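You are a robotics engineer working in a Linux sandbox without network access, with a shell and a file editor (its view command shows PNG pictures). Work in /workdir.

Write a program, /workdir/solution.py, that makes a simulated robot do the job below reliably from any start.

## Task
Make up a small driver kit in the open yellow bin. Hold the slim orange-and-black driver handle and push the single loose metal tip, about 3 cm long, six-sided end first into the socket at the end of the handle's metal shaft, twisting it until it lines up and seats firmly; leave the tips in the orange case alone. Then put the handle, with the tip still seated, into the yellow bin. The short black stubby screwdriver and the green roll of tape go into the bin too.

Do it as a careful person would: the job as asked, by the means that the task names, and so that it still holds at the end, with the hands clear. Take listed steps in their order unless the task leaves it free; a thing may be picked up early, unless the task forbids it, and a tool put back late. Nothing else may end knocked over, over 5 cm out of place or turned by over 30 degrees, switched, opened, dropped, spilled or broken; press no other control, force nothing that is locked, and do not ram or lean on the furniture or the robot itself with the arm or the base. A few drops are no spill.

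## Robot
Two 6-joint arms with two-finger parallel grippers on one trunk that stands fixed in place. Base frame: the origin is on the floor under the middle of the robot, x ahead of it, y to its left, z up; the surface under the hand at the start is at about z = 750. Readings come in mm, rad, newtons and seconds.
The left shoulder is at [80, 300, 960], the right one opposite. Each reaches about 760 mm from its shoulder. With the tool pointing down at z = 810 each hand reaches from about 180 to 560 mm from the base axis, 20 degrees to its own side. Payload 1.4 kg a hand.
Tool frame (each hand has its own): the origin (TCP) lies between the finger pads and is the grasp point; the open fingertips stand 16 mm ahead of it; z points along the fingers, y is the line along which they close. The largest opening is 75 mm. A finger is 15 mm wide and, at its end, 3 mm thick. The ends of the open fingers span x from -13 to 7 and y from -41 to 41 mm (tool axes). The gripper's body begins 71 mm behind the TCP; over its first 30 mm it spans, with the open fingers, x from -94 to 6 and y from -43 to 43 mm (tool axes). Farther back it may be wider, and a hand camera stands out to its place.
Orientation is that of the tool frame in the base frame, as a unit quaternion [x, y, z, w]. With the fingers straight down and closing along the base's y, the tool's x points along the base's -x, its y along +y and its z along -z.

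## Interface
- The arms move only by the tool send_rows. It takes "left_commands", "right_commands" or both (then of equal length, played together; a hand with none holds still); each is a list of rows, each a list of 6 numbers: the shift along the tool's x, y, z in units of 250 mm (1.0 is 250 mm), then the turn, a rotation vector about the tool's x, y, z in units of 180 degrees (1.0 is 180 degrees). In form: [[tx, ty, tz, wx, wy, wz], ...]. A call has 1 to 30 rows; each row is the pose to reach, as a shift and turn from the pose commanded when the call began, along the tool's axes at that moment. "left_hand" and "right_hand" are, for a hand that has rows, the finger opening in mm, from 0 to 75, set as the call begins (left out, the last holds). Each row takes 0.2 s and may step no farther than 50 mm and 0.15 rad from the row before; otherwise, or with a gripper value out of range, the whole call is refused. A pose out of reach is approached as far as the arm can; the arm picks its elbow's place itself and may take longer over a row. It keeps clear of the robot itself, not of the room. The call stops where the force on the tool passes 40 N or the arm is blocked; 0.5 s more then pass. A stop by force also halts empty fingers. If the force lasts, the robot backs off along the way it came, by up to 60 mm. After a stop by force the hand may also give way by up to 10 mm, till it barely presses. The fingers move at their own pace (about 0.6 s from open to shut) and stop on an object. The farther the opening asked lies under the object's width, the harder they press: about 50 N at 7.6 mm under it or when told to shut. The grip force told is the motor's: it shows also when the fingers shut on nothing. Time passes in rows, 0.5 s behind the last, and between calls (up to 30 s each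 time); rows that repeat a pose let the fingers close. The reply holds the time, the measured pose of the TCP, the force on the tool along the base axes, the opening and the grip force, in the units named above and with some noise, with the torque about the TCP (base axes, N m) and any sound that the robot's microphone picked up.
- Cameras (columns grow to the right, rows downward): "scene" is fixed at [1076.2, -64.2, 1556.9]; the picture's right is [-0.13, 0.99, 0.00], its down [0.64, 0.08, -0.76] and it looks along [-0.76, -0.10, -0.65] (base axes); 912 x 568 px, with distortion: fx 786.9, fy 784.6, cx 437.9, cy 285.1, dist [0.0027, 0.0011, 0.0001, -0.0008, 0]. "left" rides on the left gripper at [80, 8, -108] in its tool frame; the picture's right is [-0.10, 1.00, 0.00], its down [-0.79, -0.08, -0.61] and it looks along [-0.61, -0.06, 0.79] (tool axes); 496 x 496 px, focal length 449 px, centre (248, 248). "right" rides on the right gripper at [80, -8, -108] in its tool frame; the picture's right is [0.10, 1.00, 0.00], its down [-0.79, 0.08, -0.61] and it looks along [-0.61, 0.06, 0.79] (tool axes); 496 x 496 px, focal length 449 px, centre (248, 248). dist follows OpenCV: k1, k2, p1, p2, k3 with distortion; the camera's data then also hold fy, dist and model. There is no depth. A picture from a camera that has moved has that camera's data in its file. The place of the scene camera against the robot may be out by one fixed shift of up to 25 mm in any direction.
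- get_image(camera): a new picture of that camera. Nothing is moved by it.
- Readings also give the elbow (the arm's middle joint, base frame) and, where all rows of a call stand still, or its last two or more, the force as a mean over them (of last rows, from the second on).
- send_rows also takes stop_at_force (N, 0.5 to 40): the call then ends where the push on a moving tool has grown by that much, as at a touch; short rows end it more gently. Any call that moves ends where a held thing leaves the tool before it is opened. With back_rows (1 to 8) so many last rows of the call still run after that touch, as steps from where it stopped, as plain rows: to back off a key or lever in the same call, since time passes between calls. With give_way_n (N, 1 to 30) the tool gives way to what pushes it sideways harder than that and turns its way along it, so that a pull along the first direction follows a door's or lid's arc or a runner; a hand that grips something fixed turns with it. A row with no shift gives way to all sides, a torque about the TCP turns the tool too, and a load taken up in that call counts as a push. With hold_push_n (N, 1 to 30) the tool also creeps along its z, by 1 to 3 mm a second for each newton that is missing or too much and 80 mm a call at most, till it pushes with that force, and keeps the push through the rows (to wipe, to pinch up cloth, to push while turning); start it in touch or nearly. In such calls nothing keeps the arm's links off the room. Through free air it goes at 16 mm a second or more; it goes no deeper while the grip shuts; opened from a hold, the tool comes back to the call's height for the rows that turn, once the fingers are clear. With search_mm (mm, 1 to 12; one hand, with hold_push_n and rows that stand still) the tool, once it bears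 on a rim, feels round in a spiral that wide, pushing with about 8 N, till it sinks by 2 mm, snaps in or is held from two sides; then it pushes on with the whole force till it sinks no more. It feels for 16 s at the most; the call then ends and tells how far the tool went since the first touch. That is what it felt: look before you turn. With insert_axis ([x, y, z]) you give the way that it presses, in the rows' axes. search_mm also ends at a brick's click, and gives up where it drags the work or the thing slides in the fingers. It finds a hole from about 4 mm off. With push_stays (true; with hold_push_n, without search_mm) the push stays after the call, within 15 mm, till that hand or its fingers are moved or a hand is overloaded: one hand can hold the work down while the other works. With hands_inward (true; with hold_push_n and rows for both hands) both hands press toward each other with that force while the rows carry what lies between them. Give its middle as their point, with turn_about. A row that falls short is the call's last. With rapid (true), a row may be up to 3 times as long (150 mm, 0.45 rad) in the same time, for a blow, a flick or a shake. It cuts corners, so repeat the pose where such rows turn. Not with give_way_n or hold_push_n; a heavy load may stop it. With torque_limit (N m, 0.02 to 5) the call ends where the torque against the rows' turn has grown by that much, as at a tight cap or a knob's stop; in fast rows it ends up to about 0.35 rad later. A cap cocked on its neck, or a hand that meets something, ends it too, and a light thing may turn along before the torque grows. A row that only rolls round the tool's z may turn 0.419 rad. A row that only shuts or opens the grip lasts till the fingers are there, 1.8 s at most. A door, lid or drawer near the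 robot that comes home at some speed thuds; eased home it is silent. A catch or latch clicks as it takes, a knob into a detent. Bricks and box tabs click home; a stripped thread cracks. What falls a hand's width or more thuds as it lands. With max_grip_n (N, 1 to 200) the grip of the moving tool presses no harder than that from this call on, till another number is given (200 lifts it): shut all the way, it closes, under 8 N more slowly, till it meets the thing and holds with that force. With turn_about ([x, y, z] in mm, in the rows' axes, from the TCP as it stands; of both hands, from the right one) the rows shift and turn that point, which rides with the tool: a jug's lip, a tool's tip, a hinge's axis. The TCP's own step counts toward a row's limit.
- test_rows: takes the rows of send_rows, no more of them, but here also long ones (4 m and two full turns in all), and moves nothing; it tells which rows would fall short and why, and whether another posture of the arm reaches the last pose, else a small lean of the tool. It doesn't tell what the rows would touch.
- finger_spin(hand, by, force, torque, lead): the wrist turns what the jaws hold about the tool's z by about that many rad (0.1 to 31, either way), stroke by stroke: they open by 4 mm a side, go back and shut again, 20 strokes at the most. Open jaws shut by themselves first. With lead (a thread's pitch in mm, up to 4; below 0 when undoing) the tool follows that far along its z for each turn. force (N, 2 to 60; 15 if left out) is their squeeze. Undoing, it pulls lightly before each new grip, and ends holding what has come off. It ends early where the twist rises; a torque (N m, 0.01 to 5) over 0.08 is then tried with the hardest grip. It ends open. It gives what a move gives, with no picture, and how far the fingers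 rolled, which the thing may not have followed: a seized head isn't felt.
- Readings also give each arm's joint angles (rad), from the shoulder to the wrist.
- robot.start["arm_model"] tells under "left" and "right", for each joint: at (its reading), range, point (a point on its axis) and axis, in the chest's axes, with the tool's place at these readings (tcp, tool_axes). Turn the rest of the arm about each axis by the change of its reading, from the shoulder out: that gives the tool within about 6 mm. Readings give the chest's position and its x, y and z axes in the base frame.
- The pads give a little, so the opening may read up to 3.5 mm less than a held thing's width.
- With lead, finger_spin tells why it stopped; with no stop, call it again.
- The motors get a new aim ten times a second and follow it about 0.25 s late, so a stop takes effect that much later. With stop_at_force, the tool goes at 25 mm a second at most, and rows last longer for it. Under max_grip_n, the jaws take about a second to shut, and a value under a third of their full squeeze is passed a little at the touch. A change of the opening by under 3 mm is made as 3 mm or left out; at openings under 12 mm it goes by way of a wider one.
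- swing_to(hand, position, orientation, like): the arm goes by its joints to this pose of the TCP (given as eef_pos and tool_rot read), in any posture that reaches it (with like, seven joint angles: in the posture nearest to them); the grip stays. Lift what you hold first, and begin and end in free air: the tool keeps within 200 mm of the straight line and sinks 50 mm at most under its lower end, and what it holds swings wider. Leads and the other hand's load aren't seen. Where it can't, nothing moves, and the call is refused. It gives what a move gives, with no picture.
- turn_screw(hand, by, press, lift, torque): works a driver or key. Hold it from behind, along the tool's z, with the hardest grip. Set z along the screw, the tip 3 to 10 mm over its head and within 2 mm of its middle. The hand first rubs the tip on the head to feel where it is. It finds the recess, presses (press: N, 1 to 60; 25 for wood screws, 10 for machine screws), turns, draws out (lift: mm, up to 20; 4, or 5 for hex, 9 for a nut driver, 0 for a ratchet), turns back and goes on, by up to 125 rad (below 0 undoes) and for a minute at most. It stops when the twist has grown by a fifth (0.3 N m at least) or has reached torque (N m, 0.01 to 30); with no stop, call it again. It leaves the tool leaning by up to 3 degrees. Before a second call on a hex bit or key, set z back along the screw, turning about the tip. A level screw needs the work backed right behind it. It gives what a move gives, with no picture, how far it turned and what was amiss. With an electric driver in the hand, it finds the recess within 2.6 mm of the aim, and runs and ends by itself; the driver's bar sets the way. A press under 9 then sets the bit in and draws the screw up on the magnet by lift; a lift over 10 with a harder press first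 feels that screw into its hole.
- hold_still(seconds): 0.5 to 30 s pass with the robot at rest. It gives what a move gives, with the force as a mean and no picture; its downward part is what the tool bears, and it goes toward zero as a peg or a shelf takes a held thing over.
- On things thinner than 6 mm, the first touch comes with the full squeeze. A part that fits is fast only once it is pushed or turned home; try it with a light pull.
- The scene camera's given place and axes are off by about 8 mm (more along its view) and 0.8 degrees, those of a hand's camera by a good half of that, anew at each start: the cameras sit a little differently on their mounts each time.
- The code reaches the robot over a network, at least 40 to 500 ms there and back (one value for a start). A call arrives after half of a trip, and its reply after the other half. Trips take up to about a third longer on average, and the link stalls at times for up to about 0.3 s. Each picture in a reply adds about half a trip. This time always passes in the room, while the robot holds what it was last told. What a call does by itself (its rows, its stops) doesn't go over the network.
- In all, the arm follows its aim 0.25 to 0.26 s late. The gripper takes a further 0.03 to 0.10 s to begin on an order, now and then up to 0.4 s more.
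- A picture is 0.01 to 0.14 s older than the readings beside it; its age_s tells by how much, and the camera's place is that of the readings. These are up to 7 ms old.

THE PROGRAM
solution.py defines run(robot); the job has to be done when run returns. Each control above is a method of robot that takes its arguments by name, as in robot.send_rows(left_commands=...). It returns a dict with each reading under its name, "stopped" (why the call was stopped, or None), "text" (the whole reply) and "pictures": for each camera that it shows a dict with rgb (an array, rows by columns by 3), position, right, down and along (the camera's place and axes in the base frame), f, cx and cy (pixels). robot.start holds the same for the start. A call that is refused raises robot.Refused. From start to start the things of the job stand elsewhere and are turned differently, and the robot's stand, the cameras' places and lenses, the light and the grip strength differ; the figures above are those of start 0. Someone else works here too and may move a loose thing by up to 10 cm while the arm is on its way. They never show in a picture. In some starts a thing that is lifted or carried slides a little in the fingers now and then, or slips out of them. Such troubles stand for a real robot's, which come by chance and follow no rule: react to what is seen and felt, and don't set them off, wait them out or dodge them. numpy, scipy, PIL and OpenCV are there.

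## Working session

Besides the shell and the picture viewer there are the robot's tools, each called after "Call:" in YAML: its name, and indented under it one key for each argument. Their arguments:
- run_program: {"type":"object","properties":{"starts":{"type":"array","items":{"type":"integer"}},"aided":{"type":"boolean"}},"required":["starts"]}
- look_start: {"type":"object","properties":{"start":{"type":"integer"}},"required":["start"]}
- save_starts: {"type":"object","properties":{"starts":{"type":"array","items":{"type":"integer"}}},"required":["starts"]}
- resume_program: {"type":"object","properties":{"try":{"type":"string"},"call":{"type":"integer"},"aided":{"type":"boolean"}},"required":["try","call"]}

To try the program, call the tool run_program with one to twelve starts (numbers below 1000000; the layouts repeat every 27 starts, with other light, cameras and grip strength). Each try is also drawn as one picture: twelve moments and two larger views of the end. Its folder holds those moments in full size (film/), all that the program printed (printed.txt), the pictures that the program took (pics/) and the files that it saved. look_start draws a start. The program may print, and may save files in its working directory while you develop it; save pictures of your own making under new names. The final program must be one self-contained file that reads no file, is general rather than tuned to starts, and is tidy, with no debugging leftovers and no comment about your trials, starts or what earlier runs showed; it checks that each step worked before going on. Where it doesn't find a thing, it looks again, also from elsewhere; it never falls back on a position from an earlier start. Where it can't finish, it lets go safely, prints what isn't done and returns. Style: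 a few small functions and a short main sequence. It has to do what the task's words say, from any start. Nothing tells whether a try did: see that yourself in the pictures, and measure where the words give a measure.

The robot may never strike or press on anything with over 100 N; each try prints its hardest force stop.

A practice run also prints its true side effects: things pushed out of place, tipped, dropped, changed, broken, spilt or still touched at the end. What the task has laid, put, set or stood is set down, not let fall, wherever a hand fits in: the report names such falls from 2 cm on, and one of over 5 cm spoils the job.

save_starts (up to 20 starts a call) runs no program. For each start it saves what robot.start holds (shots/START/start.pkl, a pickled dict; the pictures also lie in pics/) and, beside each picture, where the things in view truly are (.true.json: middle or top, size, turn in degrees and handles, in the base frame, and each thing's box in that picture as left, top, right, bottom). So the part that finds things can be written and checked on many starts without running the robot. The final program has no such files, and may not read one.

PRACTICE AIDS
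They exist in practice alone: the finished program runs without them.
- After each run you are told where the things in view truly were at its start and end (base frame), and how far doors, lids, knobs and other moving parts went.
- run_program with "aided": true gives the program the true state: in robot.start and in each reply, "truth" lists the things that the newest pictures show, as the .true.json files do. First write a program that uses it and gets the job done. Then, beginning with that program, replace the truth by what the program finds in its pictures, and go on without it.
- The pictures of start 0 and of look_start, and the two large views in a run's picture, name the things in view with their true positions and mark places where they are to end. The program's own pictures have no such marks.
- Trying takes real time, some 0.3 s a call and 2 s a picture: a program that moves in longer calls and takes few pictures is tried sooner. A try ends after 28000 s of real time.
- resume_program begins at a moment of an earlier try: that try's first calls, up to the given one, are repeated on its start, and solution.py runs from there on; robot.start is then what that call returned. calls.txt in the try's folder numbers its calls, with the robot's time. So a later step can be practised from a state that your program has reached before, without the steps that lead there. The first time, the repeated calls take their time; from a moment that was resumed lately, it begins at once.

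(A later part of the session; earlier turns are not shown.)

```bash
cd /workdir && cat src/e_eyes.py src/f_grip.py
```

```text
# ---------------------------------------------------------------- the cameras

def camera_axes(picture):
    return np.column_stack([picture["right"], picture["down"], picture["along"]])


def fingertips(gray):
    """The pixels of the two open fingertips, which stand dark before a brighter ground."""
    gray, found = cv2.GaussianBlur(gray, (0, 0), 0.8), []
    for left, top in ((50, 120), (296, 120)):
        window = gray[top:top + 170, left:left + 150]
        level = (np.percentile(window[-25:], 15) + np.median(window[:60])) / 2
        labels, _ = ndimage.label(window <= level)
        rows, columns = np.nonzero(labels == 1 + np.bincount(labels[-1], minlength=2)[1:].argmax())
        first = rows.min(initial=170)
        found.append([left + np.median(np.append(columns[rows <= first + 3], 75)), top + first - 0.5])
    return np.array(found)


class Eyes:
    """Takes views. Learns from the fingertips where each hand camera sits, and keeps a map of the bare mat."""

    def __init__(self, robot, arms):
        self.robot, self.arms = robot, arms
        self.given, self.place, self.axes, self.brightest = {}, {}, {}, {}
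        for hand in SIDE:
            picture, (p, R) = robot.start["pictures"][hand], arms.pose(hand)
            self.given[hand] = self.place[hand] = (picture["position"] - p) @ R
            self.axes[hand] = R.T @ camera_axes(picture)
            self.brightest[hand] = picture["rgb"].mean(2)
        self.bare = np.zeros(FLOOR.shape[:2])

    def calibrate(self, hand, picture):
        self.brightest[hand] = np.maximum(self.brightest[hand], picture["rgb"].mean(2))
        flat = (fingertips(self.brightest[hand]) + 0.5 - [picture["cx"], picture["cy"]]) / picture["f"]
        rays = np.c_[flat, [1, 1]] @ self.axes[hand].T
        rays /= rays[:, 2:]
        place = [6, 0, 16] - rays.mean(0) * 78 / (rays[1, 1] - rays[0, 1])
        if np.linalg.norm(place - self.given[hand]) < 16 and abs(rays[0, 0] - rays[1, 0]) < 0.03:
            self.place[hand] = place

    def view(self, camera):
        picture = self.arms.listen(self.robot.get_image(camera=camera))["pictures"][camera]
        if camera == "scene":
            return View(picture, np.array(picture["position"]), camera_axes(picture))
        if self.arms.gap(camera) > 73:
            self.calibrate(camera, picture)
        p, R = self.arms.pose(camera)
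        view = View(picture, p + R @ self.place[camera], R @ self.axes[camera])
        view.mask_fingers((p, R), self.arms.gap(camera))
        return view

    def chart(self, view, centre, reach):
        near = np.linalg.norm((FLOOR - centre)[..., :2], axis=-1) < reach
        self.bare = np.where(near, view.rate(mat, FLOOR, self.bare), self.bare)

    def mark(self, thing, bare):
        apart = np.linalg.norm((FLOOR[:, :, None] - thing.spine())[..., :2], axis=-1).min(-1)
        self.bare[apart < SHAPES[thing.name].radius + 15] = bare

    def room(self, points):
        """How far points lie from anything but bare mat."""
        free = ndimage.distance_transform_edt(np.pad(self.bare[1:-1, 1:-1] > 0.5, 1)) * 10
        return ndimage.map_coordinates(free, (np.array(points) - FLOOR[0, 0]).T[:2] / 10, order=1).T


# ---------------------------------------------------------------- handling things

LOW, HIGH = 835, 945  # heights of the TCP that clear the things on the mat, and the bin
DISCORD = 28  # by how much the two arms may differ on one place
HAND_BODY = np.array([(x, side * y, z) for side in (-1, 0, 1) for x, y, z in (
    (0, 41, 16), (7, 55, -25), (-25, 55, -25), (7, 68, -68), (-45, 68, -68), (-94, 68, -68), (-94, 43, -101),
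    (50, 10, -108), (100, 15, -98), (-100, 45, -166), (0, 45, -166), (-44, 45, -240))])
WIDTH = {"tip": 4, "handle": 18, "stubby": 35, "tape": 16}
SQUEEZE = {"tip": 200, "handle": 200, "stubby": 35, "tape": 25}
SURE = {"tip": 0.7, "handle": 0.6, "stubby": 0.62, "tape": 0.7}


@dataclass
class Grip:
    """How a hand takes a thing: its heading against the thing's, its pitch, the TCP's place ahead of and
    beside the thing's centre, and a skew that the closing fingers take out."""
    turn: float
    pitch: float
    ahead: float
    beside: float = 0
    skew: float = 0

    def pose(self, thing):
        yaw = thing.yaw + self.turn
        p = thing.centre + rz(np.radians(yaw)) @ [self.ahead, self.beside, 0]
        return np.append(p[:2], TABLE + 15), down(yaw + self.skew, self.pitch)


def wall_grips(pitches):
    return [Grip(turn, pitch, -pitch / 5, beside)
            for turn, pitch, beside in product(range(0, 360, 30), pitches, (-24, 24))]


def any_grips(name):
    pitches = (20, 0, -20, -35, -45)
    if name == "tape":
        return wall_grips(pitches)
    return [Grip(turn, pitch, -pitch / 5, 0, skew) for turn, pitch, skew in product((0, 180), pitches, (0, -25, 25))]


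class Bench:
    """Finds, takes and sets down the things of the job."""

    def __init__(self, robot):
        self.arms = Arms(robot)
        self.eyes = Eyes(robot, self.arms)
        self.held = {}  # hand: the thing's name and the grip
        self.last_seen, self.taken = {}, {}
        self.bin, self.meetings, self.bad_places = None, [], []

    def free_hands(self):
        return [hand for hand in SIDE if hand not in self.held]

    def bin_distance(self, pose):
        return self.bin.distance(pose[0] + HAND_BODY @ pose[1].T).min() if self.bin else 0

    def comfort(self, hand, pose, margin=0):
        """From 1 for a pose well within reach and clear of the bin down to 0 for one that cannot be taken."""
        value = min(slack(hand, pose) / 0.3, 1) - 0.25
        if value > 0:
            beyond = pose[0] + 25 * UP + margin * heading(bearing(pose[0] - base(hand))), pose[1]
            value = min(value, slack(hand, beyond) / 0.2 - 0.1, self.bin_distance(pose) / 50 - 0.2)
        return max(value, 0) / 0.75

    def route(self, hand, goal):
        """Joint stations up, across and down to a pose, as low as the bin allows; None if there is no way."""
        start = forward(hand, self.arms.aim(hand))
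        for height in (LOW, HIGH):
            up, back = ([inverse(hand, p) for p in column(hand, pose, height)] for pose in (start, goal))
            across = [forward(hand, q) for q in waypoints(hand, [up[-1], back[-1]])]
            if height == HIGH or all(self.bin_distance(pose) > 30 and pose[0][2] > LOW - 20 for pose in across):
                if self.arms.allows(hand, up + back[::-1]):
                    return up + back[::-1]

    def travel(self, hand, goal, gap=None):
        stations = self.route(hand, goal)
        if not stations:
            raise Failed(f"the {hand} arm has no way to {goal[0].round()}")
        self.arms.move(hand, stations, gap)
        self.check_hold(hand)

    def stand_clear(self, hand, point):
        """Take a hand away from a point at which the other is to work. With a load it stays low over the mat."""
        p, R = self.arms.pose(hand)
        if np.linalg.norm((p - point)[:2]) > 300 and (point[1] - p[1]) * SIDE[hand] < -250:
            return
        if hand in self.held:
            places = FLOOR[::3, ::3].reshape(-1, 3)
            places = places[((point[1] - places[:, 1]) * SIDE[hand] < -310) & (self.eyes.room(places) > 20)]
            for place in sorted(places, key=lambda place: np.linalg.norm(place - p))[:60]:
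                pose = np.append(place[:2], LOW), down(bearing(base(hand) - place), self.held[hand][1].pitch)
                if self.comfort(hand, pose) > 0.5 and self.route(hand, pose):
                    return self.travel(hand, pose)
        self.park(hand)

    def park(self, hand):
        out = 30 * SIDE[hand]
        self.travel(hand, (base(hand) + 280 * heading(out) + 15 * UP, down(out + 180)))

    def look_at(self, hand, point, height=HIGH, swing=0):
        """A view of a point on the table from a free hand, or None if the hand cannot get there."""
        yaw = bearing(base(hand) - point) + swing
        for pitch in (10, 0, -10, -20, -30, -40):
            R = down(yaw, pitch)
            eye, sight = R @ self.eyes.given[hand], R @ [-0.55, 0, 1]
            p = point - eye + sight * (height + eye[2] - point[2]) / sight[2]
            out = (p - base(hand)) * [1, 1, 0]
            pose = p + unit(out) * max(0, 240 - np.linalg.norm(out)), R
            if slack(hand, pose) > 0.1 and (height >= HIGH or self.bin_distance(pose) > 45):
                self.stand_clear(OTHER[hand], p)
                if self.route(hand, pose):
                    self.travel(hand, pose, 75)
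                    view = self.eyes.view(hand)
                    self.eyes.chart(view, point, 220)
                    return view

    def sweep(self):
        """Views of the whole table within reach."""
        yield self.eyes.view("scene")
        for inward, radius, hand in product((45, 10, -25, -60), (470, 300), self.free_hands()):
            view = self.look_at(hand, (base(hand) + radius * heading(-inward * SIDE[hand])) * [1, 1, 0] + TABLE * UP)
            if view:
                yield view

    def find_bin(self):
        for view in self.sweep():
            guess, match = spot_bin(view)
            if match > 0.15:
                with suppress(Failed):
                    return self.look_at_bin(guess)
        raise Failed("the bin was not found")

    def look_at_bin(self, guess):
        """Fit the bin from above its back wall, and return that view."""
        for _ in range(3):
            pose = column("right", (guess.point(15, 0, 0), down(guess.yaw + 180, -10)), 975)[-1]
            self.stand_clear("left", pose[0])
            self.travel("right", pose, None if "right" in self.held else 75)
            view = self.eyes.view("right")
            found, match = fit_bin(view, guess, self.arms.pose("right")[0])
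            if match < 0.6:
                found, match = spot_bin(view)
            elif np.linalg.norm(found.centre - guess.centre) < 45 and abs(found.yaw - guess.yaw) < 15:
                self.bin = found
                return view
            if match < 0.2:
                break
            guess = found
        raise Failed("the bin is not where it seemed to be")

    def candidates(self, view, name, centre, reach):
        return [thing for thing in detect(view, name, centre, reach) if not self.bin.covers(thing.centre)
                and min(np.linalg.norm((thing.centre - base(hand))[:2]) for hand in SIDE) < 680]

    def guesses(self, name):
        if name in self.last_seen:
            yield self.last_seen[name]
        for view in self.sweep():
            found = self.candidates(view, name, FLOOR.mean((0, 1)), 520)
            yield from (thing for thing in found if thing.score > 0.6 * SURE[name])

    def examine(self, guess):
        """Look at a guess from high up and then from close by. Returns the thing if it is there."""
        hand = min(self.free_hands(), key=lambda hand: np.linalg.norm(guess.centre - base(hand)))
        thing, sure = None, SURE[guess.name]
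        for swing in (0, 60 * SIDE[hand], -60 * SIDE[hand]):
            view = self.look_at(hand, guess.centre, HIGH, swing)
            found = view and self.candidates(view, guess.name, guess.centre, 160)
            if found and found[0].score > 0.6 * sure:
                guess = found[0]
                thing = guess if guess.score > sure else thing
                view = guess.score > 0.8 * sure and self.look_at(hand, guess.centre, LOW, swing)
                if view:
                    view.trust = 0.75
                    closer = self.candidates(view, guess.name, guess.centre, 130)
                    if closer and closer[0].score > sure:
                        return closer[0]
                elif thing:
                    break
            elif guess.score < sure:
                break
        return thing

    def find(self, name):
        for guess in self.guesses(name):
            thing = self.examine(guess)
            if thing:
                self.last_seen[name] = thing
                return thing
        raise Failed(f"the {name} was not found")

    def choose_grip(self, thing, hand, grips):
        """The best of these grips that a hand can take on a thing, or None."""
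        radius = np.linalg.norm((thing.centre - base(hand))[:2])
        natural = np.interp(radius, [200, 320, 480, 620], [20, 0, 0, -30])
        rated = []
        for grip in grips:
            p, R = pose = grip.pose(thing)
            comfort = self.comfort(hand, pose)
            if comfort > 0:
                outer_finger = p + rz(np.radians(thing.yaw + grip.turn)) @ [0, 1.8 * grip.beside, 0]
                room = min(self.eyes.room([outer_finger])[0], 30) if grip.beside else 0
                rated.append((comfort + room / 25 - abs(grip.pitch - natural) / 50 - abs(grip.skew) / 40, grip))
        for _, grip in sorted(rated, key=lambda pair: -pair[0])[:12]:
            self.stand_clear(OTHER[hand], thing.centre)
            if self.route(hand, raised(grip.pose(thing), -8)):
                return grip

    def choose_place(self, name, hand, grip, taker=None, grips=()):
        """Where a hand can lay a thing on bare mat, not far from where it lay, for `taker` to take with one of `grips`."""
        for thing in [*self.last_seen.values(), *self.bad_places]:
            self.eyes.mark(thing, False)
        places = FLOOR[::3, ::3].reshape(-1, 3) + SHAPES[name].height * UP
        for arm in (hand, taker or hand):
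            places = places[abs(np.linalg.norm((places - base(arm))[:, :2], axis=1) - 410) < 150]
        things = [Thing(name, place, yaw) for place in places for yaw in range(0, 360, 20)]
        rooms = self.eyes.room([thing.spine() for thing in things]).min(1) - SHAPES[name].radius
        rated = [(min(room, 60) / 30 - np.linalg.norm(thing.centre - self.taken[name].centre) / 300, thing)
                 for room, thing in zip(rooms, things) if room > 20]
        best, top = None, -np.inf
        for space, thing in sorted(rated, key=lambda pair: -pair[0]):
            comfort = space + 1 > top and self.comfort(hand, grip.pose(thing))
            if taker and comfort > max(top - space, 0):
                comfort = min(comfort, max(self.comfort(taker, g.pose(thing), DISCORD) for g in grips if not g.skew))
            if comfort > max(top - space, 0.15):
                best, top = thing, space + comfort
        if not best and taker:
            raise Failed(f"there is no room to hand the {name} over")
        return best or self.taken[name]

    def check_hold(self, hand):
        if hand in self.held:
            name, _ = self.held[hand]
            if not 0.55 * WIDTH[name] < self.arms.gap(hand) < WIDTH[name] + 4:
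                self.release(hand)
                raise Failed(f"the {hand} hand does not hold the {name}")

    def release(self, hand):
        (name, grip), (p, R) = self.held.pop(hand), self.arms.pose(hand)
        self.last_seen[name] = Thing(name, np.append(p[:2], TABLE), bearing(R[:, 0]) - grip.turn, 1.0)
        self.arms.set_gap(hand, min(max(WIDTH[name], self.arms.gap(hand)) + 12, 75))

    def in_bin(self, name):
        """Whether a thing was let go at the bin and shows in it."""
        if name not in self.last_seen or self.bin.distance(self.last_seen[name].centre) > 40:
            return False
        found = detect(self.look_at_bin(self.bin), name, self.bin.centre, 140, yellow)
        return any(self.bin.distance(thing.centre) < 15 and thing.score > 0.7 * SURE[name] for thing in found)

    def sight(self, hand, thing):
        """The thing again, as a hand right over it sees it."""
        view = self.eyes.view(hand)
        view.trust = 0.9
        seen = refine(view, match(view, thing.name, thing.centre, 45, 1.5, thing.yaw + np.arange(-15, 16, 6)))
        if seen.score < 0.45:
            raise Failed(f"the {thing.name} does not lie as it did")
        turn = (seen.yaw - thing.yaw + 90) % 180 - 90
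        ray = seen.centre - view.origin
        return replace(seen, yaw=thing.yaw + turn * (thing.name != "tape"), slant=ray / ray[2] - UP)

    def sight_tip(self, hand, tip, table_error):
        """The tip again, placed by its six-sided end, from a hand that stands on the mat round it."""
        view, end = self.eyes.view(hand), tip.centre + 14 * heading(tip.yaw)
        view.origin[2] -= table_error
        seen, score = find_tip_end(view, end, -heading(tip.yaw), 9)
        if score < 0.5:
            raise Failed("the tip does not lie between the fingers")
        return replace(tip, centre=tip.centre + (seen - end) * [1, 1, 0])

    def settle(self, hand, thing, grip):
        """Set the open fingers on the mat round a thing, till they are in place. Returns the thing as last seen."""
        seen, table_error = thing, 0
        for _ in range(6):
            goal = raised(grip.pose(thing), table_error)
            self.arms.touch(hand, goal)
            p = self.arms.pose(hand)[0]
            table_error = p[2] - TABLE - 15
            if table_error > 12:
                raise Failed(f"the fingers came down on top of something at the {thing.name}")
            self.arms.learn(hand, inverse(hand, (np.append(goal[0][:2], p[2]), goal[1])), 0.8)
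            if thing.name == "tip":
                thing = self.sight_tip(hand, thing, table_error)
            else:
                thing = replace(seen, centre=seen.centre + seen.slant * table_error)
            ahead, beside, _ = (p - grip.pose(thing)[0]) @ rz(np.radians(thing.yaw + grip.turn))
            exact = thing.name == "tip" and grip.ahead
            if abs(ahead) < (0.9 if exact else 3.5) and abs(beside) < 3.5 and abs(p[2] - goal[0][2]) < 1.5:
                break
        return thing

    def approach(self, hand, thing, grip):
        """Bring the open fingers over a thing. Returns it as seen from there."""
        height = max(2 * SHAPES[thing.name].height + 10, 24)
        self.travel(hand, raised(grip.pose(thing), height), WIDTH[thing.name] + 18)
        for _ in range(3):
            self.arms.hover(hand, raised(grip.pose(thing), height))
            before, thing = thing, self.sight(hand, thing)
            steady = np.linalg.norm(thing.centre - before.centre) < 7 and abs(thing.yaw - before.yaw) < 8
            if steady or slack(hand, grip.pose(thing)) < 0:
                break
        return thing

    def pick(self, hand, thing, grip):
        name, arms = thing.name, self.arms
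        if name == "tip" and grip.skew:  # a first pinch turns it square to the fingers
            thing = self.settle(hand, thing, replace(grip, ahead=0))
            arms.set_gap(hand, 0)
            arms.set_gap(hand, WIDTH[name] + 18)
            thing, grip = replace(thing, yaw=thing.yaw + grip.skew), replace(grip, skew=0)
        self.taken[name] = self.settle(hand, thing, grip)
        self.held[hand] = name, replace(grip, skew=0)
        arms.set_gap(hand, 0, SQUEEZE[name])
        self.check_hold(hand)
        self.eyes.mark(self.last_seen.pop(name), True)
        self.lift(hand, raised(arms.pose(hand), 10))

    def lift(self, hand, pose, height=LOW):
        self.arms.move(hand, [inverse(hand, p) for p in column(hand, pose, height)])
        self.check_hold(hand)

    def put(self, hand, pose, leeway):
        """Set the held thing down and let go, if it comes to rest and does so less than `leeway` too high."""
        self.travel(hand, raised(pose, 20))
        rests = self.arms.touch(hand, pose, -9)
        self.check_hold(hand)
        too_high = self.arms.pose(hand)[0][2] - pose[0][2]
        if (rests or too_high > 0) and too_high < leeway:
            self.arms.follow(hand, [inverse(hand, raised(pose, too_high))])
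            self.release(hand)
        self.lift(hand, raised(pose, max(too_high, 0) + 10))
        return hand not in self.held

    def lay_down(self, hand, taker=None, grips=()):
        name, grip = self.held[hand]
        for leeway in (14, 14, 25, 40):
            place = self.choose_place(name, hand, grip, taker, grips)
            if OTHER[hand] in self.free_hands():
                self.look_at(OTHER[hand], place.centre)
                place = self.choose_place(name, hand, grip, taker, grips)
            self.stand_clear(OTHER[hand], place.centre)
            if self.route(hand, raised(grip.pose(place), -8)) and self.put(hand, grip.pose(place), leeway):
                return
            self.bad_places.append(place)
        raise Failed(f"the {name} could not be laid down")

    def fetch(self, name, hand, grips):
        """Get a thing into a hand with one of these grips, laying it down in between where needed."""
        for _ in range(3):
            for holder, (held, grip) in list(self.held.items()):
                if held == name and holder == hand and grip in grips:
                    return
                if held == name or holder == hand:
                    self.lay_down(holder, *((hand, grips) if held == name else ()))
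            thing = self.find(name)
            helpers = sorted(self.free_hands(), key=lambda free: np.linalg.norm(thing.centre - base(free)))
            for taker, choice in [(hand, grips)] + [(helper, any_grips(name)) for helper in helpers]:
                grip = self.choose_grip(thing, taker, choice)
                if grip:
                    thing = self.approach(taker, thing, grip)
                    if slack(taker, grip.pose(thing)) > 0.04:
                        self.pick(taker, thing, grip)
                        break
            else:
                raise Failed(f"the {name} cannot be reached")
        raise Failed(f"the {name} could not be brought into the {hand} hand")

    def recover(self):
        """After a setback, see what the hands still hold and raise them."""
        for hand in SIDE:
            with suppress(Failed):
                self.check_hold(hand)
            with suppress(Failed):
                self.lift(hand, raised(self.arms.pose(hand), 5))
                self.arms.align(hand)

    def clear_hands(self):
        """Lay down whatever is held, and take both hands out of the way."""
        for hand in 2 * list(SIDE):
            with suppress(Failed):
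                if hand in self.held:
                    self.lay_down(hand)
                self.park(hand)
```

```bash
cd /workdir && cat src/g_mate.py src/h_main.py
```

```text
# ---------------------------------------------------------------- seating the tip

TIP_GRIPS = [Grip(0, 0, -5.6, 0, skew) for skew in (0, -10, 10, -20, 20, -30, 30)]
HANDLE_GRIPS = [Grip(0, -20, 7)]
SOCKET = np.array([40, 0, -7.5]), ry(np.radians(20)) @ rz(np.pi) @ rx(np.radians(78))  # roughly, in the left tool's frame
SHAFT = 3.72  # radius of the orange shaft
TILT, DIP = (0, 16, 0), -2  # turned so and this far off the middle, the tip leads with a corner into the hole
TWISTS = (0, 7, 0), (0, 3, 0), (12, 6, 0), (-10, 6, 0), (24, 6, 0), (34, 6, 0)
MEETING = np.array([380, 50, 840])
SMOOTH_JOINTS = ("right", 0), ("right", 5), ("left", 5)
ASIDE = np.array([0.4, 0, 0, 0, 0, 0])  # the left arm's swing away from the right hand


def fit_rod(view, point, axis, colour, radius, span, leeway=0, reach=1):
    """Fit a rod's axis and radius to its edges, where it is not hidden within a span along it from a point.
    Its slope may change by `leeway`, and its place by `reach`."""
    across = view.frame(point, axis)[0]
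    s, t = np.arange(*span, 0.3), np.arange(-1.3 * radius - reach, 1.3 * radius + reach, 0.04)
    widths = 0.04 * colour(view.strip(point, axis, across, s, t)).sum(1)
    s = s[widths > np.clip(0.8 * widths.max(), 0.7 * radius, 1.6 * radius)]
    if len(s) < 7:
        raise Failed("a part is hidden from the camera")
    middle, slopes = point + axis * s.mean(), np.arange(-leeway, leeway + 0.001, 0.005) * (len(s) > 15)
    strips = np.array([view.strip(middle, axis + slope * across, across, s - s.mean(), t) for slope in slopes])
    edges = stats.trim_mean(ndimage.gaussian_filter1d(strips, 4, axis=2, order=1, mode="nearest"), 0.2, axis=1)
    best = ndimage.gaussian_filter1d(np.square(edges).sum((1, 2)), 3).argmax()
    rise = ndimage.gaussian_filter1d(colour(strips[best]).mean(0), 5, order=1, mode="nearest")
    pairs = (rise[:, None] - rise) * (abs((t - t[:, None]) / 2 - radius) < 0.22 * radius)
    low, high = t[list(np.unravel_index(pairs.argmax(), pairs.shape))]
    axis = unit(axis + slopes[best] * across)
    return middle + across * (low + high) / 2 - axis * s.mean(), axis, (high - low) / 2


def find_hole(view, point, axis):
    """The middle of the six-sided hole in the socket's face, and the direction to one of its corners."""
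    across, toward = view.frame(point, axis)

    def clearness(centres, twist, apothem, step):
        angles = twist + np.pi / 6 + np.repeat(np.arange(6), 5)[:, None] * np.pi / 3
        normal = np.cos(angles) * toward + np.sin(angles) * across
        rim = apothem * (normal + np.tile(np.linspace(-0.42, 0.42, 5), 6)[:, None] * np.cross(axis, normal))
        outer, inner = (np.log(light(view.sample(centres[:, None] + rim + k * normal)) + 0.05) for k in (step, -step))
        return np.sort(outer - inner, axis=1)[:, :24].mean(1)

    centres = point + np.arange(-3, 3, 0.2)[:, None] * axis
    point = centres[clearness(centres, 0, 2.2, 0.9).argmax()]
    centres = point + grid(0.7, 0.05).reshape(-1, 3) @ [axis, across, toward]
    trials = list(product(np.radians(np.arange(-30, 30, 1.5)), (2.0, 2.1, 2.2, 2.3)))
    scores = np.array([clearness(centres, *trial, 0.2) for trial in trials])
    trial, centre = np.unravel_index(scores.argmax(), scores.shape)
    return centres[centre], toward * np.cos(trials[trial][0]) + across * np.sin(trials[trial][0])


def find_socket(view, mouth, axis, reach):
    """The socket's mouth and axis, from the orange shaft behind it.
    In a wide search, the shaft's width tells how far away it is."""
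    for near in (reach, 4, 3):
        behind = 12 * axis + 3 * view.frame(mouth, axis)[1]
        end, score = find_end(view, mouth + behind, axis, orange, SHAFT, 8, near)
        if score < 0.6:
            raise Failed("the socket is not to be seen")
        mouth, axis, radius = fit_rod(view, end - behind, axis, orange, SHAFT, (13.5, 28), 0.1)
        if reach > 15:
            mouth = view.origin + (mouth - view.origin) * SHAFT / radius
    return mouth, axis


def frame_of(axis, second):
    third = unit(np.cross(axis, second))
    return np.column_stack([axis, np.cross(third, axis), third])


def compose(pose, inner):
    return pose[0] + pose[1] @ inner[0], pose[1] @ inner[1]


def invert(pose):
    return -pose[0] @ pose[1], pose[1].T


def measure_tip(view, pose):
    """The tip's six-sided end in the right tool's frame, with x pointing out of it and z to a corner."""
    p, R = pose
    end, score = find_tip_end(view, p + R @ [19.5, 0, 14], -R[:, 0], 7)
    ahead = (end - p) @ R[:, 0]
    if score < 0.4 or not 17.5 < ahead < 22.5:
        return None
    end, axis, radius = fit_rod(view, end, -R[:, 0], clean_brass, 2.2, (1.5, ahead - 9), 0.1)
    facets = view.strip(end, axis, view.frame(end, axis)[0], np.arange(2, 7, 0.3), np.array([-1.6, -0.6, 0.6, 1.6]))
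    ridges = abs(np.diff(light(facets).mean(0)))  # held by its flats, it looks slimmer and has a ridge in the middle
    held_by_corners = max(ridges[0], ridges[2]) - ridges[1] + (radius - 2.15) / 5 > 0
    return (end - p) @ R, frame_of(-axis @ R, [0, 1, 0]) @ rx(-np.pi / 6 * held_by_corners)


def measure_socket(view, pose, roughly):
    """The socket in the left tool's frame, with x leading into it and z to a corner."""
    p, R = pose
    mouth, axis = find_socket(view, p + R @ roughly[0], R @ roughly[1][:, 0], 16)
    mouth, corner = find_hole(view, mouth, axis)
    frames = [R.T @ frame_of(axis, corner) @ rx(np.radians(twist)) for twist in range(30, 360, 60)]
    return (mouth - p) @ R, max(frames, key=lambda frame: frame[:, 1] @ roughly[1][:, 1])


class Mating:
    """Brings the held tip into the held socket. Offsets, turns (degrees) and forces are in the socket's frame."""

    def __init__(self, bench):
        self.bench, self.arms, self.eyes = bench, bench.arms, bench.eyes
        self.shift, self.bend = np.zeros(3), np.zeros(3)  # where the readings of the two arms disagree
        self.turn = TILT  # wanted of the tip against the socket

    def measure(self):
        """See how both parts sit in the fingers. Returns whether the tip sticks out as far as it has to."""
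        self.tip = measure_tip(self.eyes.view("right"), self.arms.pose("right"))
        if self.tip:
            roughly = SOCKET[0], SOCKET[1] @ self.tip[1]
            self.socket = measure_socket(self.eyes.view("left"), self.arms.pose("left"), roughly)
        return self.tip is not None

    def mouth(self, hand=None):
        p, R = compose(hand or self.arms.pose("left"), self.socket)
        return p + self.shift, Rotation.from_rotvec(self.bend).as_matrix() @ R

    def relation(self):
        return compose(invert(self.mouth()), compose(self.arms.pose("right"), self.tip))

    def offset(self):
        return self.relation()[0]

    def hands_at(self, place, apart):
        """The hands' poses for a meeting place, which is the mouth's position and the right tool's orientation."""
        mouth = place[0], place[1] @ self.tip[1]
        return {"left": compose(mouth, invert(self.socket)),
                "right": compose(compose(mouth, ([-apart, 0, 0], np.eye(3))), invert(self.tip))}

    def meeting_places(self):
        """Places at which the right turret moves the tip along its axis, the best first:
        with bent arms, and with each camera seeing both parts before the bare mat."""
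        rated = []
        for *point, roll in product((350, 380, 410), range(-80, 200, 30), (840, 900), (30, 42, 54)):
            place = np.array(point, float), down(bearing(point - base("right")) - 90, 0, roll)
            poses = self.hands_at(place, 10)
            value = min(self.bench.comfort(hand, pose) for hand, pose in poses.items())
            if value > 0:
                value += min(-R[2, 2] for _, R in poses.values()) - np.linalg.norm(point - MEETING) / 300
                for hand, (p, R) in poses.items():
                    ray = point - 10 * place[1][:, 0] - p - R @ self.eyes.place[hand]
                    ground = point + np.outer(TABLE + np.array([0, 20, 40]) - point[2], ray / ray[2])
                    value += ramp(self.eyes.room(ground).min(), 0, 45) * (0.9 if hand == "left" else 0.5)
                value -= sum(np.linalg.norm(point - tried) < 50 for tried in self.bench.meetings)
                rated.append((value, place))
        return [place for _, place in sorted(rated, key=lambda pair: -pair[0])]

    def meet(self):
        """Bring the right hand to a meeting place, and swing the left one in from outside. Returns the place."""
        bench, arms = self.bench, self.arms
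        for place in self.meeting_places()[:30]:
            bench.stand_clear("left", place[0])
            poses = self.hands_at(place, 35)
            way = bench.route("right", poses["right"])
            spare = inverse("right", (poses["right"][0] - [35, 0, 0], poses["right"][1]))
            if way and arms.allows("right", [*way, spare]):
                arms.move("right", way)
                left = inverse("left", poses["left"])
                way = bench.route("left", forward("left", left + ASIDE))
                if way and arms.allows("left", [*way, left]):
                    bench.meetings.append(place[0])
                    arms.move("left", way)
                    arms.move("left", [left])
                    return place
        raise Failed("there is no place for the hands to meet")

    def see_socket(self, reach):
        """Correct the reckoning by the right camera. Returns its line of sight, along which it tells little."""
        view, (mouth, frame) = self.eyes.view("right"), self.mouth()
        seen, axis = find_socket(view, mouth, frame[:, 0], reach)
        self.shift, self.bend = self.shift + seen - mouth, self.bend + np.cross(frame[:, 0], axis)
        return unit(seen - view.origin)

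    def look(self, apart=False):
        """Each camera finds the other hand's part. While the parts are apart, the tip's slope is fitted too."""
        ray, view = self.see_socket(10), self.eyes.view("left")
        hinge = unit(np.cross(self.mouth()[1][:, 0], ray))
        for reach in (11, 3) if apart else (0,):
            end, frame = compose(self.arms.pose("right"), self.tip)
            end, back = end - self.shift, Rotation.from_rotvec(-self.bend).apply(-frame[:, 0])
            seen, score = find_end(view, end, back, clean_brass, 2.15, 6, reach) if apart else (end, 1)
            if score < 0.4:
                raise Failed("the tip is not to be seen")
            span = 2 if apart else 3.5, self.tip[0][0] - 8
            seen, slope, _ = fit_rod(view, seen, back, clean_brass, 2.2, span, 0.15 * apart, 1 if apart else 3)
            across = view.frame(seen, slope)[0]
            self.shift = self.shift - ray * ((seen - end) @ across) / (ray @ across)
            self.bend = self.bend + hinge * (back @ across) / (np.cross(hinge, back) @ across)

    def gauge(self):
        """How deep the tip is in, taking the socket to lie on the tip's line."""
        ray = self.see_socket(14)
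        (mouth, _), (end, tip) = self.mouth(), compose(self.arms.pose("right"), self.tip)
        square = ray - tip[:, 0] * (ray @ tip[:, 0])
        self.shift = self.shift + ray * ((end - mouth) @ square) / (ray @ square)
        if np.linalg.norm(self.offset()[1:]) > 2.5 or self.offset()[0] > 16.5:
            raise Failed("the tip is beside the socket")
        return self.offset()[0]

    def anchor(self):
        """Reckon further moves from where the arms stand now."""
        self.rest = self.arms.joints("left")
        for hand in SIDE:
            self.arms.trail[hand] = self.arms.command[hand] - self.arms.joints(hand)

    def target(self):
        return self.mouth(forward("left", self.rest))

    def joints(self, offset):
        end = np.array(offset), Rotation.from_euler("xyz", self.turn, degrees=True).as_matrix()
        return inverse("right", compose(compose(self.target(), end), invert(self.tip)))

    def place(self, apart):
        """Bring the tilted tip before the mouth, without touching."""
        self.anchor()
        goal, away = self.joints([-apart, 0, DIP]), self.joints([-apart - 8, 0, DIP])
        for _ in range(4):
            self.arms.ease("right", goal, away)
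            self.arms.learn("right", goal, 0.8)
            if np.linalg.norm((self.offset() - [-apart, 0, DIP]) * [0.5, 1, 1]) < 3:
                break
        self.bench.check_hold("right")
        self.bench.check_hold("left")

    def creep(self, step):
        """Shift the tip against the socket with the three joints that turn without jerks."""
        arms, (mouth, frame) = self.arms, self.mouth()
        goals, effects = {hand: arms.aim(hand) for hand in SIDE}, []
        for hand, joint in SMOOTH_JOINTS:
            points, axes, _ = chain(hand, arms.joints(hand))
            effects.append(-SIDE[hand] * np.cross(axes[joint], mouth - points[joint]) @ frame)
        for (hand, joint), turn in zip(SMOOTH_JOINTS, np.linalg.solve(np.transpose(effects), step)):
            goals[hand][joint] += np.clip(turn, -0.07, 0.07)
        arms.together(goals, 2)

    def press(self, offset, force, rows=8, **options):
        """Move the tip to an offset against the socket, the two arms bearing on each other with a force."""
        q, (mouth, frame) = self.joints(offset), self.target()
        self.arms.together({"right": q + lean("right", q, mouth, frame @ force),
                            "left": self.rest + lean("left", self.rest, mouth, -frame @ force)}, rows, **options)

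    def bring_near(self):
        """Bring the tip near the mouth, where both cameras see both parts."""
        for apart in (22, 14, 7, 0):
            self.place(apart)
            with suppress(Failed):
                self.see_socket(DISCORD)
                break
        for _ in range(5):
            self.place(7)
            bend = self.bend
            with suppress(Failed):
                self.look(apart=True)
                if np.linalg.norm(self.offset()[1:] - [0, DIP]) < 3 and np.linalg.norm(self.bend - bend) < 0.09:
                    return
        raise Failed("the tip could not be brought before the socket")

    def aim(self):
        """Bring the tilted tip's leading corner to the middle of the hole."""
        for _ in range(9):
            error = [-0.6, 0, DIP] - self.offset()
            if np.linalg.norm(error * [0.5, 1, 1]) < 0.6:
                return
            self.creep(0.85 * error)
            self.look()

    def enter(self):
        """Slide the corner to the hole's wall, then straighten and twist the tip till it sinks."""
        self.anchor()
        self.turn = Rotation.from_matrix(self.relation()[1]).as_euler("xyz", degrees=True)
        self.press([0, 0, DIP], [1, 0, 0], 4)
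        for self.turn in (self.turn, *TWISTS):
            self.press([0.5, 0, 0], [2, 0, 1.8])
            self.look()
            if np.linalg.norm(self.offset()[1:]) > 2.5:
                break
            if self.offset()[0] > 2.2:
                return
        raise Failed("the tip did not enter the socket")

    def drive(self):
        """Push straight in till the tip snaps home, letting both arms take up what they are off the line.
        Where no snap is heard, it has to be at its depth and stand a light pull."""
        depth, self.turn = self.offset()[0], (self.turn[0], 0, 0)
        for force in (2, 3, 4, 5, 6.5, 8):
            self.press([depth, 0, 0], [force, 0, 0])
            depth = self.gauge()
            if self.arms.latched:
                return
            if force > 2 and depth < 3:
                break
            self.arms.learn("right", self.joints([depth, 0, 0]), 0.4)
            self.arms.learn("left", self.rest, 0.4)
        self.press([depth, 0, 0], [-2, 0, 0])
        self.arms.latched = self.gauge() > max(10.5, depth - 1.5)
        if not self.arms.latched:
            raise Failed("the tip did not seat")

    def let_go(self):
        """Open the fingers round the tip without pulling at it."""
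        offset = [self.offset()[0] + 1.3, 0, 0]
        self.press(offset, [1, 0, 0])
        del self.bench.held["right"]
        self.press(offset, [1, 0, 0], 3, right_hand=28)

    def withdraw(self, home):
        """Draw the right hand back, pulling harder while the tip sticks, and swing the left one away."""
        with suppress(Failed):
            for pull in (1.5, 3, 4.5, 6):
                if self.tip and self.offset()[0] > -9:
                    self.press([self.offset()[0] - 4, 0, 0], [-pull, 0, 0])
        self.arms.together({"left": self.rest, "right": home}, 8)
        self.arms.move("left", [self.rest + ASIDE])

    def shows_tip(self):
        """Whether the left camera sees the tip sticking out of the socket."""
        view, (mouth, frame) = self.eyes.view("left"), compose(self.arms.pose("left"), self.socket)
        mouth, axis = find_socket(view, mouth, frame[:, 0], 10)
        strip = view.strip(mouth, -axis, view.frame(mouth, axis)[0], np.arange(2, 10), np.arange(-1, 2))
        return clean_brass(strip).mean() > 0.25

    def seat(self):
        place, home = self.meet(), self.arms.aim("right")
        self.anchor()
        try:
            if not self.measure():
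                raise Failed("the tip has slid in the fingers")
            self.arms.move("left", [inverse("left", self.hands_at(place, 35)["left"])])
            self.bring_near()
            self.aim()
            self.enter()
            self.drive()
            self.let_go()
        finally:
            self.withdraw(home)
        self.arms.latched &= self.shows_tip()
        if not self.arms.latched:
            raise Failed("the tip has come out again")
# ---------------------------------------------------------------- the job

BIN_PLACES = {  # from the back wall and from the centre line, the best first
    "handle": [(122, -26), (122, -14)],
    "stubby": [(122, 18), (122, 28), (122, 6)],
    "tape": [(187, 0), (196, 0), (160, 0)]}
ATTEMPTS = 7


def find_bin(bench, attempt):
    bench.clear_hands()
    bench.eyes.chart(bench.eyes.view("scene"), FLOOR[0, 0], np.inf)
    bench.find_bin()


def seat_tip(bench, attempt):
    parts = [("handle", "left", HANDLE_GRIPS), ("tip", "right", TIP_GRIPS)]
    mating = Mating(bench)
    for _ in range(4):
        for part in parts[::-1] if attempt % 2 else parts:
            bench.fetch(*part)
        if mating.measure():
            return mating.seat()
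        bench.lay_down("right", "right", TIP_GRIPS)
    raise Failed("the tip does not sit well in the fingers")


def bin_poses(bin, name, pitch):
    """Where the hand can set a thing down in the bin, leaning so that its body stays between the walls."""
    poses = [(bin.point(max(along, min(122 - 1.1 * pitch, 166)), across, 15), down(bin.yaw + 180, pitch, -0.62 * across))
             for along, across in BIN_PLACES[name]]
    return [pose for pose in poses if slack("right", raised(pose, 20)) > 0.04]


def stow(bench, attempt, name):
    if bench.in_bin(name):
        return
    if name == "handle" and not bench.arms.latched:
        seat_tip(bench, attempt)
    pitch = max(range(-20 if name == "tape" else 0, -46, -5), key=lambda pitch: len(bin_poses(bench.bin, name, pitch)))
    held = max(pitch, -28)
    bench.fetch(name, "right", wall_grips([held]) if name == "tape" else [Grip(0, held, -24 * (name == "handle") - held / 5)])
    for leeway, k in product((15 + held - pitch, 45), range(len(BIN_PLACES[name]))):
        bench.look_at_bin(bench.bin)
        if any(bench.put("right", pose, leeway) for pose in bin_poses(bench.bin, name, pitch)[k:k + 1]):
            break
    if "right" in bench.held or not bench.in_bin(name):
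        raise Failed(f"the {name} does not show in the bin")


def persist(bench, step, *arguments):
    """Try a step till it works; returns whether it did."""
    for attempt in range(ATTEMPTS):
        try:
            step(bench, attempt, *arguments)
            return True
        except (Failed, ValueError) as failure:
            print(f"Setback: {failure}.")
            bench.recover()
            if attempt:
                bench.clear_hands()
    return False


def run(robot):
    bench = Bench(robot)
    bin_found = persist(bench, find_bin)
    for name in ("handle", "stubby", "tape"):
        if not (bin_found and persist(bench, stow, name)):
            print(f"Not done: the {name} is not in the bin.")
    if not bench.arms.latched:
        print("Not done: the tip is not seated in the handle.")
    bench.clear_hands()
```

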